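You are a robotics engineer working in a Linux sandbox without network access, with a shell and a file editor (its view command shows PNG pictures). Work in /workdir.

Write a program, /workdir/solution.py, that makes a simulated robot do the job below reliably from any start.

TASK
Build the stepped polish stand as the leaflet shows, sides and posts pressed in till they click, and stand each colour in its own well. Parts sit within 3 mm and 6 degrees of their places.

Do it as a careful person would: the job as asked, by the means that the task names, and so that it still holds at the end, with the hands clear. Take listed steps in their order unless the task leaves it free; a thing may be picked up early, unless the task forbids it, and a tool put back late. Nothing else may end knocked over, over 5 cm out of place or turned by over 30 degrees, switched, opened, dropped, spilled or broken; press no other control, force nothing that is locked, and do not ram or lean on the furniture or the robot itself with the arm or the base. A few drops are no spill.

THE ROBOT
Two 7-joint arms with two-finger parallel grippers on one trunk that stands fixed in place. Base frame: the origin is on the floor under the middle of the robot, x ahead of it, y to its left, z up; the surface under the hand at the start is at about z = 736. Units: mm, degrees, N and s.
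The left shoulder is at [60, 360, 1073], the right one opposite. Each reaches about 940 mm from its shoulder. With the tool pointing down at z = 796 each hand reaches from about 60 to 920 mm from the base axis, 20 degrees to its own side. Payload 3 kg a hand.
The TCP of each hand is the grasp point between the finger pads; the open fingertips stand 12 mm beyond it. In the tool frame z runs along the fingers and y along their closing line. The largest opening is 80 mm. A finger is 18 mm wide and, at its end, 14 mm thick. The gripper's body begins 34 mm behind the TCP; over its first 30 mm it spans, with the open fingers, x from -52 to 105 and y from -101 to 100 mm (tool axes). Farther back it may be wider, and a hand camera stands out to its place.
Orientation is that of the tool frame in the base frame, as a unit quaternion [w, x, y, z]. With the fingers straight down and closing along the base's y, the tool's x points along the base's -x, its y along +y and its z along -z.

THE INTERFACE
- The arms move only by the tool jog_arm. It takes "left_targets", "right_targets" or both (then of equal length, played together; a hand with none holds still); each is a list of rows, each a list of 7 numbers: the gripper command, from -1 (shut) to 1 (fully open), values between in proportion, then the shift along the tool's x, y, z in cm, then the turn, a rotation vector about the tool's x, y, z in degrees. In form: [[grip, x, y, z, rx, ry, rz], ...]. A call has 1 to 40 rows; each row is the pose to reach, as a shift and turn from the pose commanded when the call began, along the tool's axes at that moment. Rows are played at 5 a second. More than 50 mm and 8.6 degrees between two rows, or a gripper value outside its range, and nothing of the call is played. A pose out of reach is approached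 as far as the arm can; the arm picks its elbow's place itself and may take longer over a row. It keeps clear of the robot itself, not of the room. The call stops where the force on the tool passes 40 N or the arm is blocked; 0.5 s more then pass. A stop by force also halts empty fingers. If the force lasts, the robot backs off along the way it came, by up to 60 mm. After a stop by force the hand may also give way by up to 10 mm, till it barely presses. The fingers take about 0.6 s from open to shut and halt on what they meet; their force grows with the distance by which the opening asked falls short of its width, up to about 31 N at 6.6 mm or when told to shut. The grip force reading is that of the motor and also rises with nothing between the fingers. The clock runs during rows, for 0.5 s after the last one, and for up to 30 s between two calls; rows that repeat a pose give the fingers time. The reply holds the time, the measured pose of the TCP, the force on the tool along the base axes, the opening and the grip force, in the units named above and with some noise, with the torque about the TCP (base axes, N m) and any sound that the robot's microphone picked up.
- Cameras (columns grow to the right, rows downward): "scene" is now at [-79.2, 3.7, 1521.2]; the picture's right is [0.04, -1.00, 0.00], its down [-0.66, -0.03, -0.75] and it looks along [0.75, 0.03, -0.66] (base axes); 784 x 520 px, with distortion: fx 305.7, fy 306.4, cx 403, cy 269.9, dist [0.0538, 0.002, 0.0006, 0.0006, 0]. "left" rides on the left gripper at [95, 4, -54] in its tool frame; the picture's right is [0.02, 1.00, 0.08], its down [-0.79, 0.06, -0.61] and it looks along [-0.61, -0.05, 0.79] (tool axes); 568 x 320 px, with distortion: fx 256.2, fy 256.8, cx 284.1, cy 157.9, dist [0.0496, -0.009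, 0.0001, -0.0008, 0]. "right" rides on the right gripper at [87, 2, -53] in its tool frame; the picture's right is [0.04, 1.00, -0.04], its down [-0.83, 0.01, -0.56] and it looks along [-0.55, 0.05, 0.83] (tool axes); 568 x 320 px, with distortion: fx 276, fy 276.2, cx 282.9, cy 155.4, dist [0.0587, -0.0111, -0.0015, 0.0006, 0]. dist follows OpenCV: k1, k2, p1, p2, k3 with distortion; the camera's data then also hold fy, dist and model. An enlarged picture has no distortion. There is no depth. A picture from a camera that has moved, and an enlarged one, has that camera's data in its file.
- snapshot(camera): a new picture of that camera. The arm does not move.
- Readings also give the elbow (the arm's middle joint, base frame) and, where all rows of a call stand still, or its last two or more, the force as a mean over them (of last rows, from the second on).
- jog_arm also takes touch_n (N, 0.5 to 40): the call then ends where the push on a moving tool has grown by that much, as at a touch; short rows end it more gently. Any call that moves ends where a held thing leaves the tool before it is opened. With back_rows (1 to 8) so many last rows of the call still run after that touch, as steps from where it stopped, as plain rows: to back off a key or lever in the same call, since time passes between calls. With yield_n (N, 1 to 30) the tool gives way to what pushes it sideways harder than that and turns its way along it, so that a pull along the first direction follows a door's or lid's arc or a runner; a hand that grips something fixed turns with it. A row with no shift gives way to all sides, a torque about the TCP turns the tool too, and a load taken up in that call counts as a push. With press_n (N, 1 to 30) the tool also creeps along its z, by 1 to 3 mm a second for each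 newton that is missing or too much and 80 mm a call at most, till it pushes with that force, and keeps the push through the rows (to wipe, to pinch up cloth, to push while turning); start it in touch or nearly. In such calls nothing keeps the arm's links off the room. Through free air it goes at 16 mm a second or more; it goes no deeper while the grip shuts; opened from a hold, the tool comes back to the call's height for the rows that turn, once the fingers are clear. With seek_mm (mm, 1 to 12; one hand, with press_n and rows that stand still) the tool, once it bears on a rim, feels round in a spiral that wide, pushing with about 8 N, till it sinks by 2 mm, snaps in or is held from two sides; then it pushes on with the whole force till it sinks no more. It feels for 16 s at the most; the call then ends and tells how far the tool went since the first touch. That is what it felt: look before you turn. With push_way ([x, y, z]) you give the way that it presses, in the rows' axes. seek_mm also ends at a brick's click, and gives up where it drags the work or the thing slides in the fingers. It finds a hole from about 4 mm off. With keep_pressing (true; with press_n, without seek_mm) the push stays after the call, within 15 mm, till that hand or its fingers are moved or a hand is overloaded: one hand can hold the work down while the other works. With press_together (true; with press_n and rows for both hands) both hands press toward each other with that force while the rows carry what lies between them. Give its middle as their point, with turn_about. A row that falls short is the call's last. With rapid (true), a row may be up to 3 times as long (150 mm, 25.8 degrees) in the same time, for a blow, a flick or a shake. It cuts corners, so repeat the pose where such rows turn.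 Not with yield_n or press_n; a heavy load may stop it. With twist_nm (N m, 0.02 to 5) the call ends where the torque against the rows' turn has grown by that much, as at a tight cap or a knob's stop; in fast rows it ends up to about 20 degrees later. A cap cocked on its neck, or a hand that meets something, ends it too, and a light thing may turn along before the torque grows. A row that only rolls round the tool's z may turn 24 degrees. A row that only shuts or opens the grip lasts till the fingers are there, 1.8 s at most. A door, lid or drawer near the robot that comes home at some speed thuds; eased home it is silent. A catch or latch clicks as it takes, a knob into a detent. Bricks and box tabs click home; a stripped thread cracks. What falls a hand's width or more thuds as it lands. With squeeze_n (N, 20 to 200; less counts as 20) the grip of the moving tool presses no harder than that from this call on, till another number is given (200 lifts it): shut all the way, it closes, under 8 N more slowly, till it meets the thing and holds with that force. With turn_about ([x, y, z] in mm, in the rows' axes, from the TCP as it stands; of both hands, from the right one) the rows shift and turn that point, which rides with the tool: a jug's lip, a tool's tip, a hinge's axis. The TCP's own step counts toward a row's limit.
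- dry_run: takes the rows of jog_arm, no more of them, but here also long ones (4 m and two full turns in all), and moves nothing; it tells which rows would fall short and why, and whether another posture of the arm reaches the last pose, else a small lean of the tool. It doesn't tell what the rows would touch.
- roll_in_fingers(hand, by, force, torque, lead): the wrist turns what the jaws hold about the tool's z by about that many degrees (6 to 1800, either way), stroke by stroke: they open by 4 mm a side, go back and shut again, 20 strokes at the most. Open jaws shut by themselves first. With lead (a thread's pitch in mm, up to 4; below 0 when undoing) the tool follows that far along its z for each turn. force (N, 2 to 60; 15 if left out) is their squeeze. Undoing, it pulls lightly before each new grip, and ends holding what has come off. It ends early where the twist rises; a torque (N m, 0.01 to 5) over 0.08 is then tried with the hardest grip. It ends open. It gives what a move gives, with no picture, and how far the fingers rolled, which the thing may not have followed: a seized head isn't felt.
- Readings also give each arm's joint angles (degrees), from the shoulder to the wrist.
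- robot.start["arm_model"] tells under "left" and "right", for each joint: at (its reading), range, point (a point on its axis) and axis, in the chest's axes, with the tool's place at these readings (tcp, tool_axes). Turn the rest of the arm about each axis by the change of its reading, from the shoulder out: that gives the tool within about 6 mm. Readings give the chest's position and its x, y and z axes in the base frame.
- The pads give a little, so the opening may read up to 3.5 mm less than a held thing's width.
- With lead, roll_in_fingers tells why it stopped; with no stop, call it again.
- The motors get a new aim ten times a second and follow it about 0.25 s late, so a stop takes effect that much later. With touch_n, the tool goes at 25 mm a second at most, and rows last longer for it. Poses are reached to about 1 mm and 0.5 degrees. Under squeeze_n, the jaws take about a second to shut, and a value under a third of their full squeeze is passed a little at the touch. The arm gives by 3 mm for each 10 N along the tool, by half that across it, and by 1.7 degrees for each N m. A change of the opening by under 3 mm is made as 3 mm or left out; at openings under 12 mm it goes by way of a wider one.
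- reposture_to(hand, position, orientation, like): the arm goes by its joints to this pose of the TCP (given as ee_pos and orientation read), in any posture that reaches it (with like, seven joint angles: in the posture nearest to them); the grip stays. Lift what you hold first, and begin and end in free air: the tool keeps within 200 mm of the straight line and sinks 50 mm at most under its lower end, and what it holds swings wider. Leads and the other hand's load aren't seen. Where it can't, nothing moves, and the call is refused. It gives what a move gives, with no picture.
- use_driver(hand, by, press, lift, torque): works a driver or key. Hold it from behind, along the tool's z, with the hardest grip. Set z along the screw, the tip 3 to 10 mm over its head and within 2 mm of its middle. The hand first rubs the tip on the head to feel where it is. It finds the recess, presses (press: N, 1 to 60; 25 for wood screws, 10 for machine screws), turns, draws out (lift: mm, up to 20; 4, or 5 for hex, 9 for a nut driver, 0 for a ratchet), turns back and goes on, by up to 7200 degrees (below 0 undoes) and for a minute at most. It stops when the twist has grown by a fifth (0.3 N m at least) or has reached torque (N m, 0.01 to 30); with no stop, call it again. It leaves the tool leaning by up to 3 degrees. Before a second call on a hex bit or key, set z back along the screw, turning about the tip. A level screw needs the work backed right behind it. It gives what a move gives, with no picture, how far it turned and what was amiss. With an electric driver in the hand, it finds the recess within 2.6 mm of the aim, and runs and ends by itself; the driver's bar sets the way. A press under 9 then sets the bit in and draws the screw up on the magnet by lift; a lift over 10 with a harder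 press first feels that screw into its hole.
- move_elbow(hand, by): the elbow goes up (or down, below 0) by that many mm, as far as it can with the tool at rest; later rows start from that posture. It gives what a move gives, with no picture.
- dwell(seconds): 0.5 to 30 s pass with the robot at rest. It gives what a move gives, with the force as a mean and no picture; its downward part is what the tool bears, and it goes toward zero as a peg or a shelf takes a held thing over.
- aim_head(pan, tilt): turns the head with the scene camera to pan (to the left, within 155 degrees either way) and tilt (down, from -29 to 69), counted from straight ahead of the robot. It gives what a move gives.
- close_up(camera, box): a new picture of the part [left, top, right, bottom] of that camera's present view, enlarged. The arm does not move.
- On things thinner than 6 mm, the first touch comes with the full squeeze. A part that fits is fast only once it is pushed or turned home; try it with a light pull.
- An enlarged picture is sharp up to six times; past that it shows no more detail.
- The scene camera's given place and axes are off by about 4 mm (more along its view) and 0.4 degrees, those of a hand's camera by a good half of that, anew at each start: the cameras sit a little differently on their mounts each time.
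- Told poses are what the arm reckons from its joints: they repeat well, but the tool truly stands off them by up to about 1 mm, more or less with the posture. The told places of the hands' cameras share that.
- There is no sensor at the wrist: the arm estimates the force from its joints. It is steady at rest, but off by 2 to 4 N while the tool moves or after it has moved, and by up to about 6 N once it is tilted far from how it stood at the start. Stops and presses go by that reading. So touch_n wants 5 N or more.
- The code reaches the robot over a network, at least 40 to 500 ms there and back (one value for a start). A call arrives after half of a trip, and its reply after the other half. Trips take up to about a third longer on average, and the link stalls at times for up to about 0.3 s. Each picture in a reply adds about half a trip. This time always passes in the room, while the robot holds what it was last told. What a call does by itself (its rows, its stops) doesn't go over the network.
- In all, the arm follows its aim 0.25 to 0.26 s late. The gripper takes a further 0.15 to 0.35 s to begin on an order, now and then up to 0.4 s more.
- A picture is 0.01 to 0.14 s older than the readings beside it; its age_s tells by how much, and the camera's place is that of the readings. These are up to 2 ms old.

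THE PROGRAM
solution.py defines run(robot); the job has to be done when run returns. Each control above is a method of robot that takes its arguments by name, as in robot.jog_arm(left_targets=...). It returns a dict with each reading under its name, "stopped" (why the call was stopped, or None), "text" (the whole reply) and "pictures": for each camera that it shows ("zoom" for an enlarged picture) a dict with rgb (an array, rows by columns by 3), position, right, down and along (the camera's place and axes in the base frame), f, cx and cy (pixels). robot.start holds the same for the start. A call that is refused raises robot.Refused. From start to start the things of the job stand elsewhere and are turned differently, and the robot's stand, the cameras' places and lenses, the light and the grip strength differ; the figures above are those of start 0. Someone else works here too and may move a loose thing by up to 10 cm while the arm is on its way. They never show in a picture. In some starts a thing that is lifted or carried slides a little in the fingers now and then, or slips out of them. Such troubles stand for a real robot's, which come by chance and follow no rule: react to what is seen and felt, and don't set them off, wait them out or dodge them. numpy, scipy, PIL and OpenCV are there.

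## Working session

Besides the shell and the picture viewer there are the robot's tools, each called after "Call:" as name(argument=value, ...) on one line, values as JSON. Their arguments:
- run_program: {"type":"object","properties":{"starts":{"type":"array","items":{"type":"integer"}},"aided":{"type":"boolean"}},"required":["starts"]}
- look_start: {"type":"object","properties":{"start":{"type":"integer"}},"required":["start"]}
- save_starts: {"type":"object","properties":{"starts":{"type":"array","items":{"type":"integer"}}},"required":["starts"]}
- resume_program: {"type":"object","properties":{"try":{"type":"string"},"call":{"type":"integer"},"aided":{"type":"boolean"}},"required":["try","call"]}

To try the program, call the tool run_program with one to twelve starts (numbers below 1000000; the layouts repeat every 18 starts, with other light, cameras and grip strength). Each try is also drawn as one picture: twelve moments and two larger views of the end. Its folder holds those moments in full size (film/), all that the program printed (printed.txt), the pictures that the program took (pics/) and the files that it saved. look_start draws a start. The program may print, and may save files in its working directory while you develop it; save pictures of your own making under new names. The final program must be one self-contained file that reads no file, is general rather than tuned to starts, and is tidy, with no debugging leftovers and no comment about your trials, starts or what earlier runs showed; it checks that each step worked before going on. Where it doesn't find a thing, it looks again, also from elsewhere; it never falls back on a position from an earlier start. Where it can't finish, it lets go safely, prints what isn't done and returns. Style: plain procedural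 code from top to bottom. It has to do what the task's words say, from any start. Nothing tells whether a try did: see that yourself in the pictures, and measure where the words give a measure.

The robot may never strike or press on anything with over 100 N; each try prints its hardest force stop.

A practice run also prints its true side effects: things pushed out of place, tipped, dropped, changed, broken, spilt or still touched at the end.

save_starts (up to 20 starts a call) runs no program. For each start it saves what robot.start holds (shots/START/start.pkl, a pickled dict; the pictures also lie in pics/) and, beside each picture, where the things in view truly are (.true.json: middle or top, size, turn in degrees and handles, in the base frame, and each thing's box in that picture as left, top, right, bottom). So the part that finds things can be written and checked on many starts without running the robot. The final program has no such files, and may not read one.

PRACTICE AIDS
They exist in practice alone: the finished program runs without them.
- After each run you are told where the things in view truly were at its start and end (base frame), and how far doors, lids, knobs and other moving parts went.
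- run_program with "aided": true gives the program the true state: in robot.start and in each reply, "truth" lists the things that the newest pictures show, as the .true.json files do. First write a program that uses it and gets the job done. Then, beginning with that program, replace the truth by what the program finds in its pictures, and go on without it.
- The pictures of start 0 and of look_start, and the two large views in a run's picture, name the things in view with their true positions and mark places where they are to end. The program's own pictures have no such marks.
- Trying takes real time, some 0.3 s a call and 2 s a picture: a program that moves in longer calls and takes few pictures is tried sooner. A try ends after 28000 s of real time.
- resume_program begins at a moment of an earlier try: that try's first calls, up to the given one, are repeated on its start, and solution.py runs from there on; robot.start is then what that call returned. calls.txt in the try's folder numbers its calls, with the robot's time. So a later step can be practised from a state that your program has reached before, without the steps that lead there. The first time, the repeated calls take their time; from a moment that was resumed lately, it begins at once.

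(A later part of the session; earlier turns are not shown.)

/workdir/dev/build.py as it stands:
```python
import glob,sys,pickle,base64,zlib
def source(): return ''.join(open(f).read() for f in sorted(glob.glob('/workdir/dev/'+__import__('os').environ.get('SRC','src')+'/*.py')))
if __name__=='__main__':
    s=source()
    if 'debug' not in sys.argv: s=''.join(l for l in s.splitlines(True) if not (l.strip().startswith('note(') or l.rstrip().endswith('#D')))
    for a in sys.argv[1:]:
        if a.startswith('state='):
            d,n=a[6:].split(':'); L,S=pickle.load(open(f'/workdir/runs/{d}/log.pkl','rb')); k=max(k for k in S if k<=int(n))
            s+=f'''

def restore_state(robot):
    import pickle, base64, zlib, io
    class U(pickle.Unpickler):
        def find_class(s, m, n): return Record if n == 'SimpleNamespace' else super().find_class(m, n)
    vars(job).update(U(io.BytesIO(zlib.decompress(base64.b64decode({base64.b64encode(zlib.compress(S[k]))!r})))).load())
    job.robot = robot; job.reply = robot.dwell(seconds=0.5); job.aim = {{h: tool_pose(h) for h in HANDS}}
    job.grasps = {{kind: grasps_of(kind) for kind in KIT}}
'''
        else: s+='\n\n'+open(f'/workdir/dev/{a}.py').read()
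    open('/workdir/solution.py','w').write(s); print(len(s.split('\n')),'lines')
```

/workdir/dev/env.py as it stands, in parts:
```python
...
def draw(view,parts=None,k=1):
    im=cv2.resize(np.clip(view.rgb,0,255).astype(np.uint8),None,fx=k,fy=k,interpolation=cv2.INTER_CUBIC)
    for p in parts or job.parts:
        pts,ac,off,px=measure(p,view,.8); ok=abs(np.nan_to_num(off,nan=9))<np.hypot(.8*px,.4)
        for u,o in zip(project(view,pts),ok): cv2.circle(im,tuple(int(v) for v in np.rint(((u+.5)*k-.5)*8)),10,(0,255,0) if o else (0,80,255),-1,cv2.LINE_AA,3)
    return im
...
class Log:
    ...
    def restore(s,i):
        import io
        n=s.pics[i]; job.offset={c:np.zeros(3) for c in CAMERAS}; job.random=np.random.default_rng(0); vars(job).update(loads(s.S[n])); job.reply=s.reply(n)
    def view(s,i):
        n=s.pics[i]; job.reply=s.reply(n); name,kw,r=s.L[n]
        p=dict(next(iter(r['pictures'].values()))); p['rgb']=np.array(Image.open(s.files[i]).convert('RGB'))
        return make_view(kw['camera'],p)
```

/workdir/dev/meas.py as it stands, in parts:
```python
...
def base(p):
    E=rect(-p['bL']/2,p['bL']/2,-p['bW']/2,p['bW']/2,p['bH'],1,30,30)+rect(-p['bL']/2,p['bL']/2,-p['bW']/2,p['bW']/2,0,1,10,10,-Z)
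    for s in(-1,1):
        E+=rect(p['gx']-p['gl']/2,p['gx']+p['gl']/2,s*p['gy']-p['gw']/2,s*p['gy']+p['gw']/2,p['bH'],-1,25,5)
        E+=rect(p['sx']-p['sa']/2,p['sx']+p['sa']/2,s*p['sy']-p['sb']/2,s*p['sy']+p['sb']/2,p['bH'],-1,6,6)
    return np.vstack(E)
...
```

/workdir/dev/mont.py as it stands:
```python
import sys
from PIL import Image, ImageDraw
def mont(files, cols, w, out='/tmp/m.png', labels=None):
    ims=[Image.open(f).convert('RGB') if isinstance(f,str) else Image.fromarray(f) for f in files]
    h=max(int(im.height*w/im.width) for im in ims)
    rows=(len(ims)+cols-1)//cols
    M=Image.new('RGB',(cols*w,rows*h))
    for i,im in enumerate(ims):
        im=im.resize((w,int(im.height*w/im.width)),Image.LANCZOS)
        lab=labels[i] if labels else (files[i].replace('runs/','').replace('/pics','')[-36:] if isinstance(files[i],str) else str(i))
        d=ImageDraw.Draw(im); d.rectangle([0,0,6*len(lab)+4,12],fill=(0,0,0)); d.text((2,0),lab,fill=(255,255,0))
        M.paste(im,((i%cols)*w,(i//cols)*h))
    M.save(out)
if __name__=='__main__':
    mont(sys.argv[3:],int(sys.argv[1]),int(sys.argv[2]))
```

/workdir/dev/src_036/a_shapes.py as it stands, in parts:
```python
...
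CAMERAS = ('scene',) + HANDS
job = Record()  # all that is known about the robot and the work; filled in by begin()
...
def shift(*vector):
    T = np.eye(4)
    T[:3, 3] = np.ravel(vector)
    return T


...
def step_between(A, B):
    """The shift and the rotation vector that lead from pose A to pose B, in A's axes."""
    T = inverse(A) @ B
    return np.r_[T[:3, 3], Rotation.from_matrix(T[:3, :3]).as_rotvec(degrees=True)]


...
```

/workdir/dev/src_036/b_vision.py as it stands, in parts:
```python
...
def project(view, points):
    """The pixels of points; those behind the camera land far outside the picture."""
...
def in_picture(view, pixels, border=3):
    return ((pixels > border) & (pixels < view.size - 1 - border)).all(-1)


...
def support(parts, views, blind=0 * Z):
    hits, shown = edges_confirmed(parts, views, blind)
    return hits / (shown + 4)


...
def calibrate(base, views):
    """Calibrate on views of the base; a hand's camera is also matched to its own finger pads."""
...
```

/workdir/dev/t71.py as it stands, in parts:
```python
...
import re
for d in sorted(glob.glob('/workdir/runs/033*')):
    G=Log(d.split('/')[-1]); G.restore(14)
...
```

```bash
cd /workdir/dev; python3 build.py; grep -v -E "steer|lower|press|slid|level|in hand|slip|stand |gap " ../runs/037_start422/printed.txt | cut -c1-170 | head -70; echo; grep -E "post|POST|scale" ../runs/037_start314/printed.txt | cut -c1-150 | head -8
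```

```text
2212 lines
[14 38s] scale 91.86
[27 66s]    best ledge 0.73
[27 66s]    best sign 0.69
[27 66s]    best bottle 0.69
[27 66s]    best bottle 0.68
[27 66s]    best bottle 0.66
[27 66s]    best bottle 0.66
[27 66s]    best bottle 0.69
[27 66s]    best bottle 0.67
[27 66s]    best side 0.75
[27 66s]    aright post [162.08  44.55 103.55  39.04]
[27 66s]    best post 0.62
[27 66s] missing {'post': 1}
[38 125s] REPOSTURE [-18.3, -9.6, -16.2, 130.3, -3.2, 59.0, 2.5]
[46 140s]    cells 11197 poses 3947868
[46 140s]    best post 0.62
[46 140s]    aright post [120.56  25.54  72.54   7.53]
[46 140s] missing {}
[48 177s] REPOSTURE [7.6, -9.4, 7.2, 130.5, 1.5, 58.6, -1.1]
[49 177s] POST [ 107.7  -311.08   -0.      0.      0.      3.58] [162.08  44.55 103.55  39.04]
[49 177s] POST [  38.81 -335.83    0.      0.     -0.     85.81] [120.56  25.54  72.54   7.53]
[50 177s] PLAN left side left cost 3.44 at [ 0.    0.   47.77] tilt 5.0 w 8.27 None
[52 188s] pick look 0.78 [-4.71 -0.24 -0.23  0.    0.    0.33]
[71 218s] IN side 0 [-0.47 -0.54  4.29 -0.03  0.06  0.26]
[79 227s] after 0.86 [ 0.25  0.08 -0.01 -0.15 -0.26 -0.05] left left side
[79 227s] POST [ 107.7  -311.08   -0.      0.      0.      3.58] [162.08  44.55 103.55  39.04]
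[79 227s] POST [  38.81 -335.83    0.      0.     -0.     85.81] [120.56  25.54  72.54   7.53]
[80 227s] PLAN right side left cost 2.61 at [ 0.    0.   47.77] tilt 5.0 w 8.27 None
[82 232s] pick look 0.79 [-4.34  0.05 -0.25  0.    0.    0.32]
[100 262s] IN side 0 [ 0.42 -0.17  3.15 -0.2  -0.15 -0.04]
[108 271s] after 0.85 [-0.11  0.03  0.28  0.04 -0.12  0.2 ] left right side
[108 271s] POST [ 107.7  -311.08   -0.      0.      0.      3.58] [162.08  44.55 103.55  39.04]
[108 271s] POST [  38.81 -335.83    0.      0.     -0.     85.81] [120.56  25.54  72.54   7.53]
[109 271s] PLAN left post left cost 1.1 at [  0.     0.   145.14] tilt 30.0 w 14.7 None
[111 276s] pick look 0.86 [-2.07 -0.17  0.02  0.    0.    0.97]
[111 276s]    aright post [156.08 -14.46  73.04 -32.47]
[217 417s] MISFIT stopped in row 3 (left hand): the force on the tool changed by as much as was asked; the commanded pose now lies on the row's line, as far along as the 
[218 420s] POST [ 107.7  -311.08   -0.      0.      0.      3.58] [162.08  44.55 103.55  39.04]
[218 420s] POST [44.32 61.76 49.08  0.25  0.13 -0.07] [156.08 -14.46  73.04 -32.47]
[219 420s] PLAN stage post left cost 0.82 at [ -0.88   2.72 140.02] tilt 30.25 w 14.7 None
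[238 452s] POST [ 107.7  -311.08   -0.      0.      0.      3.58] [162.08  44.55 103.55  39.04]
[238 452s] POST [-137.94   82.76    0.     -0.     -0.    150.  ] [156.08 -14.46  73.04 -32.47]
[239 452s] PLAN left post left cost 0.4 at [  0.     0.   145.14] tilt -0.0 w 14.7 None
[241 458s] pick look 0.89 [-2.62  0.51  0.06 -0.    0.    0.08]
[241 458s]    aright post [210.61 -23.44  91.05 -50.45]
[258 483s] IN post 0 [ 0.18  0.08  3.8   0.21 -0.05  0.  ]
[268 495s] after 0.93 [ 0.01  0.06  0.14  0.    0.15 -0.03] left left post
[268 495s] POST [ 107.7  -311.08   -0.      0.      0.      3.58] [162.08  44.55 103.55  39.04]
[269 495s] PLAN right post left cost 2.58 at [  0.     0.   145.14] tilt 30.0 w 14.7 None
[271 502s] pick look 0.9 [-0.17 -2.11 -0.01  0.    0.    1.09]
[271 502s]    aright post [200.1    8.55 103.55   3.05]
[283 525s] IN post 0 [-0.18 -0.44  3.64 -0.05  0.09  0.24]
[293 536s] after 0.84 [-0.04  0.08  0.08 -0.02 -0.05  0.06] left right post
Traceback (most recent call last):
  File "solution.py", line 2276, in run
    try: _run(_Spy(robot))
         ~~~~^^^^^^^^^^^^^
  File "solution.py", line 2238, in run
    build()
    ~~~~~^^
  File "solution.py", line 2205, in build
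    plan = next_transfer()
  File "solution.py", line 2251, in next_transfer
    if len(stand()) >= 5 or len(job.attempts) > 11: raise KeyError('enough')
                                                    ^^^^^^^^^^^^^^^^^^^^^^^^
KeyError: 'enough'

cpu 234
                                                                                                                                                                          

[14 39s] scale 92.79
[27 67s]    aright post [182.59  58.55 115.06  52.05]
[27 67s]    best post 0.83
[27 67s]    aright post [177.59  70.06 100.05  71.56]
[29 103s] POST [ 108.78 -314.07    0.     -0.      0.      4.26] [182.59  58.55 115.06  52.05]
[29 103s] POST [  39.76 -339.14   -0.     -0.      0.    -93.27] [177.59  70.06 100.05  71.56]
[57 150s] POST [ 108.78 -314.07    0.     -0.      0.      4.26] [182.59  58.55 115.06  52.05]
[57 150s] POST [  39.76 -339.14   -0.     -0.      0.    -93.27] [177.59  70.06 100.05  71.56]
```

```bash
cd /workdir/dev; export OMP_NUM_THREADS=1; grep -E "\] stand " ../runs/037_start422/printed.txt | cut -c1-170; cat > t73.py <<'E'
from env import *
import env
def replay(run,show=False):
    G=Log(run); G.restore(3)
    views=[G.view(i) for i in (1,3,4,5,6)]
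    keep=[]; A=env.adjust
    def adj(parts,sights):
        keep.extend(sights); first=[s.shift.copy() for s in sights]; A(parts,sights)
        for s,f in zip(sights,first): s.first=f
    env.adjust=adj; s0=job.scale
    r=calibrate(job.base,views); env.adjust=A
    print(run,'min support %.2f'%r,'scale %.2f -> %.2f'%(s0*100,job.scale*100),'z %.1f'%job.base.T[2,3],[round(float(support(s.parts,[s.view])),2) for s in keep])
    if show:
        for s in keep: print('   ',s.parts[0].kind,s.view.camera,s.first,s.shift)
        for c in CAMERAS: print('   ',c,step_between(np.eye(4),job.correction[c]),job.offset[c])
    return keep
if __name__=='__main__':
    replay('037_start314',True); k=replay('037_start422',True)
    mont([draw(s.view,s.parts,2) for s in k[1:]],2,700)
E
python3 t73.py
```

```text
[18 46s] stand from head 0.99 [-0.17 -0.05  0.   -0.    0.   -0.01]
[62 203s] stand 0.95 [-0.64  1.77 -0.43  0.23] [-0.73  1.75 -0.72  0.13] [ 0.01 -0.29  0.65] 91.97
[79 227s] stand 0.89 [-0.49  0.47 -0.14  0.04] [-1.16  2.13 -0.82  0.15] [ 0.01 -0.28  0.64] 91.98
[92 246s] stand 0.95 [-0.2  -1.82 -0.79 -0.07] [-1.29  0.24 -1.6   0.08] [ 0.02 -0.3   0.62] 91.96
[108 271s] stand 0.83 [-0.    0.44 -0.31 -0.2 ] [-1.29  0.44 -1.56 -0.08] [ 0.02 -0.34  0.59] 91.9
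[122 298s] stand 0.9 [ 3.57  1.3   0.49 -0.11] [ 2.29  1.83 -1.17 -0.17] [ 0.04 -0.31  0.54] 91.96
[238 452s] stand from head 0.93 [-1.55 -1.9  -0.   -0.    0.   -0.03]
[251 472s] stand 0.91 [ 2.81 -0.09  0.62  0.03] [ 3.46 -0.11 -0.49 -0.19] [ 0.03 -0.31  0.52] 91.97
[268 495s] stand 0.86 [0.02 0.19 0.64 0.05] [ 3.47  0.13  0.26 -0.16] [ 0.04 -0.31  0.49] 91.97
[279 515s] stand 0.9 [-2.77  0.03 -0.49  0.06] [ 0.69  0.24 -0.19 -0.15] [ 0.04 -0.34  0.47] 91.94
[293 536s] stand 0.88 [-0.65 -0.34 -0.32 -0.2 ] [ 0.13 -0.04 -0.37 -0.37] [ 0.05 -0.36  0.43] 91.92
037_start314 min support 0.94 scale 93.50 -> 92.79 z 743.5 [0.99, 0.99, 0.94, 0.98, 0.99, 0.85, 0.91, 0.88, 0.88]
    base scene [ 1.87  0.94 -1.61] [0.01 0.   0.  ]
    base left [10.29 11.48  6.04] [0.06 0.05 0.1 ]
    base left [8.08 8.64 5.55] [ 0.03 -0.08 -0.03]
    base right [10.02 13.85  3.16] [-0.1  -0.02 -0.02]
    base right [9.47 7.28 2.75] [ 0.01  0.05 -0.04]
    pads left [-0.81  0.78 -1.84] [-0.07  0.06 -0.01]
    pads left [-0.86  0.76 -1.83] [-0.09  0.05  0.01]
    pads right [-0.17 -2.52  0.2 ] [ 0.08 -0.04 -0.01]
    pads right [-0.24 -2.46  0.21] [ 0.04 -0.01 -0.03]
    scene [ 0.1  -1.35  2.51 -0.57  0.27 -0.01] [0. 0. 0.]
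    left [ 1.69  2.12 -1.44  0.16 -0.36 -0.15] [ 0.36 -0.11  0.25]
    right [-2.57 -0.45  0.59 -0.12 -0.04 -0.01] [-0.39  0.11 -0.27]
037_start422 min support 0.93 scale 92.00 -> 91.86 z 744.2 [0.99, 0.99, 0.93, 0.96, 0.97, 0.81, 0.85, 0.9, 0.9]
    base scene [-2.78 -1.33  2.67] [0.02 0.   0.01]
    base left [-11.37  -4.    10.56] [ 0.2  -0.1   0.21]
    base left [-20.33  -8.7    6.31] [-0.21  0.   -0.07]
    base right [-16.59  -4.24  -1.56] [-0.16  0.01 -0.08]
    base right [-9.66 -5.39 -0.55] [ 0.14  0.08 -0.06]
    pads left [ 2.54 -2.14 -7.32] [-0.2  -0.18  0.06]
    pads left [ 4.76 -0.86 -8.69] [-0.2  -0.17 -0.  ]
    pads right [-0.8  -1.81  0.56] [ 0.13  0.01 -0.09]
    pads right [-0.85 -1.77  0.61] [ 0.14  0.02 -0.06]
    scene [ 1.2  -3.53  9.55  0.31 -0.02 -0.15] [0. 0. 0.]
    left [-2.29  2.32 -8.5   0.44  0.25  0.05] [-0.02 -0.39  0.56]
    right [-2.34 -0.05  2.02 -0.24  0.07  0.  ] [-0.07  0.38 -0.59]
```

View /tmp/m.png

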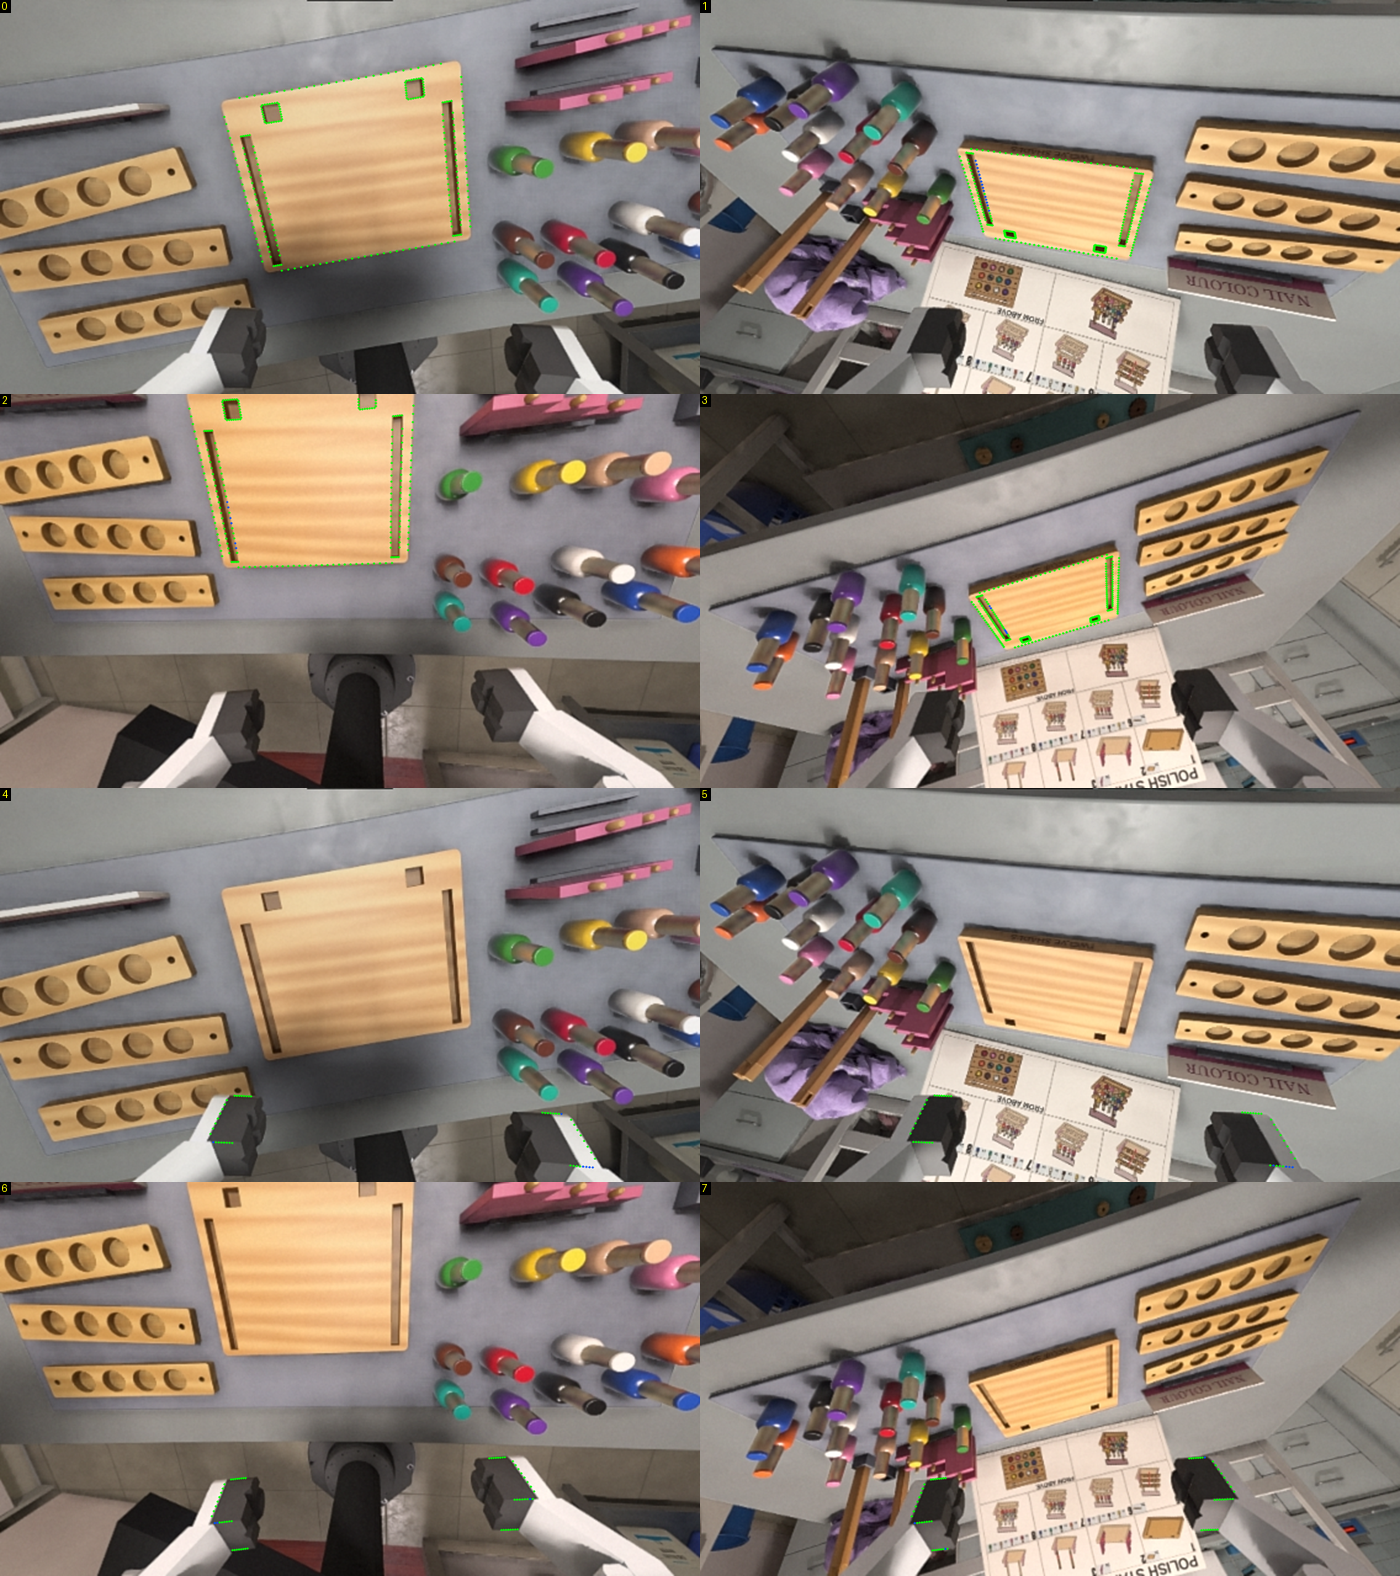

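```bash
cd /workdir/dev; export OMP_NUM_THREADS=1; cat > t74.py <<'E'
from t73 import *
import pickle
V=[]
for d in sorted(glob.glob('/workdir/runs/033*')+glob.glob('/workdir/runs/028*')):
    if d.endswith('118'): continue
    V+=[s.view for s in replay(d.split('/')[-1]) if s.parts[0].kind=='pads']
job.parts=[]
for v in V: v.edge_distance=None
pickle.dump([vars(v) for v in V],open('/tmp/padviews.pkl','wb'))
# mean rectified picture of the plane x=8.7
ys,zs=np.arange(34,66,.1),np.arange(16,-22,-.1)
M=[]
for s in (-1,1):
    acc=0;n=0;g=0
    for v in V:
        P=np.stack([np.full((len(zs),len(ys)),8.7),s*ys[None]+0*zs[:,None],zs[:,None]+0*ys[None]],-1); u=project(v,P); ok=in_picture(v,u)
        im=cv2.remap(v.image,u.astype(np.float32),None,cv2.INTER_CUBIC).mean(2)
        acc=acc+im*ok; n=n+ok; L=np.sqrt(np.maximum(im,0)+8); g=g+np.minimum(np.hypot(*np.gradient(L)),.3)*ok
    M+=[np.uint8(np.dstack([np.clip(a,0,255)]*3)) for a in (acc/np.maximum(n,1)*1.3,g/np.maximum(n,1)*850)]
    g=g/np.maximum(n,1)
    for z in (8,4,0,-4,-8,-12):
        r=g[int(round((16-z)/.1))]; print(s,z,[(round(float(ys[i]),1),round(float(r[i]),2)) for i in range(1,len(r)-1) if r[i]>r[i-1] and r[i]>=r[i+1] and r[i]>.1])
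mont(M,4,320)
E
timeout 550 python3 t74.py
```

```text
028_start109 min support 0.94 scale 96.50 -> 96.89 z 752.3 [0.99, 0.99, 0.97, 0.99, 0.94, 0.9, 0.88, 0.9, 0.85]
028_start111 min support 0.94 scale 99.50 -> 99.91 z 752.3 [0.99, 0.99, 0.96, 0.99, 0.94, 0.91, 0.87, 0.91, 0.93]
028_start114 min support 0.91 scale 95.00 -> 96.46 z 739.8 [0.99, 0.99, 0.91, 0.99, 0.96, 0.88, 0.91, 0.91, 0.87]
028_start115 min support 0.96 scale 98.00 -> 96.32 z 749.2 [0.99, 0.99, 0.96, 0.99, 0.97, 0.9, 0.92, 0.9, 0.85]
028_start116 min support 0.87 scale 93.50 -> 92.76 z 743.8 [0.99, 0.99, 0.92, 0.87, 0.94, 0.84, 0.93, 0.88, 0.92]
028_start120 min support 0.91 scale 96.50 -> 93.96 z 755.1 [0.99, 0.98, 0.95, 0.99, 0.91, 0.91, 0.9, 0.91, 0.93]
028_start124 min support 0.93 scale 99.50 -> 98.35 z 746.3 [0.99, 0.99, 0.93, 0.99, 0.95, 0.9, 0.93, 0.91, 0.93]
033_start198 min support 0.93 scale 92.00 -> 93.12 z 742.4 [0.99, 0.99, 0.98, 0.97, 0.93, 0.88, 0.88, 0.9, 0.94]
033_start200 min support 0.96 scale 96.50 -> 94.88 z 750.7 [0.99, 0.99, 0.98, 0.99, 0.96, 0.79, 0.93, 0.91, 0.94]
033_start202 min support 0.91 scale 95.00 -> 94.32 z 745.9 [0.99, 0.99, 0.91, 0.99, 0.95, 0.91, 0.88, 0.9, 0.85]
033_start203 min support 0.94 scale 96.50 -> 97.63 z 747.7 [0.99, 0.99, 0.97, 0.99, 0.94, 0.88, 0.88, 0.9, 0.93]
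033_start204 min support 0.93 scale 95.00 -> 96.65 z 739.8 [0.99, 0.99, 0.93, 0.99, 0.93, 0.88, 0.91, 0.91, 0.94]
033_start206 min support 0.91 scale 93.50 -> 93.06 z 742.6 [0.99, 0.99, 0.91, 0.94, 0.98, 0.91, 0.94, 0.89, 0.91]
033_start207 min support 0.94 scale 98.00 -> 95.88 z 754.1 [0.99, 0.99, 0.94, 0.99, 0.96, 0.88, 0.9, 0.91, 0.93]
033_start209 min support 0.94 scale 98.00 -> 98.43 z 744.3 [0.99, 0.98, 0.95, 0.96, 0.94, 0.91, 0.93, 0.77, 0.78]
033_start211 min support 0.92 scale 96.50 -> 96.52 z 747.2 [0.99, 0.99, 0.92, 0.99, 0.94, 0.87, 0.93, 0.87, 0.87]
033_start212 min support 0.93 scale 93.50 -> 94.81 z 745.7 [0.99, 0.99, 0.93, 0.99, 0.97, 0.71, 0.75, 0.88, 0.88]
033_start213 min support 0.94 scale 96.50 -> 97.36 z 738.4 [0.99, 0.99, 0.96, 0.99, 0.94, 0.89, 0.91, 0.91, 0.85]
033_start215 min support 0.93 scale 98.00 -> 97.93 z 747.3 [0.99, 0.99, 0.95, 0.98, 0.93, 0.91, 0.91, 0.9, 0.93]
-1 8 [(37.6, 0.25), (48.8, 0.3), (49.1, 0.3), (54.0, 0.18), (54.3, 0.17), (57.6, 0.1)]
-1 4 [(35.0, 0.21), (35.4, 0.23), (38.8, 0.14), (48.8, 0.3), (54.1, 0.22), (60.9, 0.11), (61.6, 0.1), (63.0, 0.1), (64.4, 0.11), (64.7, 0.11), (65.1, 0.1), (65.8, 0.1)]
-1 0 [(38.7, 0.12), (39.5, 0.14), (48.9, 0.3), (54.1, 0.23), (54.3, 0.23), (56.6, 0.1), (57.3, 0.11), (57.8, 0.11), (58.1, 0.11), (58.8, 0.1), (59.0, 0.1), (60.3, 0.1), (60.6, 0.1), (61.0, 0.11), (61.4, 0.11), (61.7, 0.11), (62.1, 0.11), (62.4, 0.11), (62.8, 0.1), (63.1, 0.1)]
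-1 -4 [(39.8, 0.12), (48.9, 0.3), (54.3, 0.24), (56.7, 0.1), (57.0, 0.11), (57.3, 0.11), (58.8, 0.1), (59.2, 0.11), (59.5, 0.1)]
-1 -8 [(34.1, 0.15), (37.7, 0.26), (46.0, 0.27), (57.0, 0.23)]
-1 -12 [(34.1, 0.17), (41.2, 0.14), (41.8, 0.17), (42.1, 0.17), (59.7, 0.23)]
1 8 [(37.7, 0.28), (49.0, 0.29), (54.0, 0.19)]
1 4 [(35.4, 0.26), (49.0, 0.29), (49.4, 0.29), (54.0, 0.21)]
1 0 [(39.7, 0.14), (48.9, 0.29), (49.1, 0.29), (54.0, 0.21)]
1 -4 [(39.8, 0.14), (48.9, 0.29), (49.4, 0.29), (54.0, 0.2)]
1 -8 [(37.7, 0.27), (46.0, 0.3), (56.8, 0.19)]
1 -12 [(34.2, 0.16), (41.6, 0.22), (59.5, 0.19)]
```

View /tmp/m.png

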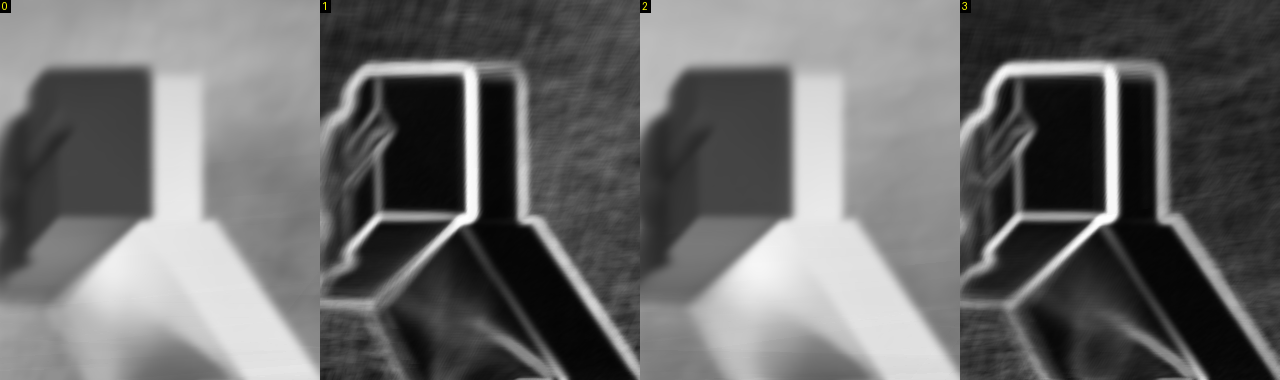

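```bash
cd /workdir/dev && grep -n "pads_shape" -r src && sed -n '/^def pads_shape/,/^def /p' src/a_shapes.py && cat t73.py && cat t74.py
```

```text
src/a_shapes.py:237:def pads_shape():
src/a_shapes.py:247:          'pads': pads_shape()}
def pads_shape():
    """The pads of the open fingers, in the tool's frame."""
    strokes = np.array([((8.7, 49.3, -4.4), (8.7, 49.2, 8.5)), ((8.7, 42, 9.15), (8.7, 48, 9.15)),
                        ((8.7, 42, -5.65), (8.7, 48, -5.65)), ((-8.7, 42, -5.6), (-8.7, 48, -5.6))])
    edges = [line(a, b, X, X, 8) for a, b in np.concatenate([strokes, strokes * (1, -1, 1)])]
    return shape(edges, [((-9, -54, -6), (9, 54, 12))])


SHAPES = {'base': base_shape(), 'side': side_shape(), 'post': post_shape(), 'sign': sign_shape(),
          'ledge': ledge_shape(), 'bottle': bottle_shape(), 'leaflet': leaflet_shape(),
          'pads': pads_shape()}


def new_part(kind, T):
from env import *
import env
def replay(run,show=False):
    G=Log(run); G.restore(3)
    views=[G.view(i) for i in (1,3,4,5,6)]
    keep=[]; A=env.adjust
    def adj(parts,sights):
        keep.extend(sights); first=[s.shift.copy() for s in sights]; A(parts,sights)
        for s,f in zip(sights,first): s.first=f
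    env.adjust=adj; s0=job.scale
    r=calibrate(job.base,views); env.adjust=A
    print(run,'min support %.2f'%r,'scale %.2f -> %.2f'%(s0*100,job.scale*100),'z %.1f'%job.base.T[2,3],[round(float(support(s.parts,[s.view])),2) for s in keep])
    if show:
        for s in keep: print('   ',s.parts[0].kind,s.view.camera,s.first,s.shift)
        for c in CAMERAS: print('   ',c,step_between(np.eye(4),job.correction[c]),job.offset[c])
    return keep
if __name__=='__main__':
    replay('037_start314',True); k=replay('037_start422',True)
    mont([draw(s.view,s.parts,2) for s in k[1:]],2,700)
from t73 import *
import pickle
V=[]
for d in sorted(glob.glob('/workdir/runs/033*')+glob.glob('/workdir/runs/028*')):
    if d.endswith('118'): continue
    V+=[s.view for s in replay(d.split('/')[-1]) if s.parts[0].kind=='pads']
job.parts=[]
for v in V: v.edge_distance=None
pickle.dump([vars(v) for v in V],open('/tmp/padviews.pkl','wb'))
# mean rectified picture of the plane x=8.7
ys,zs=np.arange(34,66,.1),np.arange(16,-22,-.1)
M=[]
for s in (-1,1):
    acc=0;n=0;g=0
    for v in V:
        P=np.stack([np.full((len(zs),len(ys)),8.7),s*ys[None]+0*zs[:,None],zs[:,None]+0*ys[None]],-1); u=project(v,P); ok=in_picture(v,u)
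        im=cv2.remap(v.image,u.astype(np.float32),None,cv2.INTER_CUBIC).mean(2)
        acc=acc+im*ok; n=n+ok; L=np.sqrt(np.maximum(im,0)+8); g=g+np.minimum(np.hypot(*np.gradient(L)),.3)*ok
    M+=[np.uint8(np.dstack([np.clip(a,0,255)]*3)) for a in (acc/np.maximum(n,1)*1.3,g/np.maximum(n,1)*850)]
    g=g/np.maximum(n,1)
    for z in (8,4,0,-4,-8,-12):
        r=g[int(round((16-z)/.1))]; print(s,z,[(round(float(ys[i]),1),round(float(r[i]),2)) for i in range(1,len(r)-1) if r[i]>r[i-1] and r[i]>=r[i+1] and r[i]>.1])
mont(M,4,320)
```

```bash
cd /workdir/dev; wc -l src/*.py
```

```text
   289 src/a_shapes.py
   609 src/b_vision.py
   303 src/c_motion.py
   233 src/d_survey.py
   425 src/e_plan.py
   386 src/f_work.py
  2245 total
```

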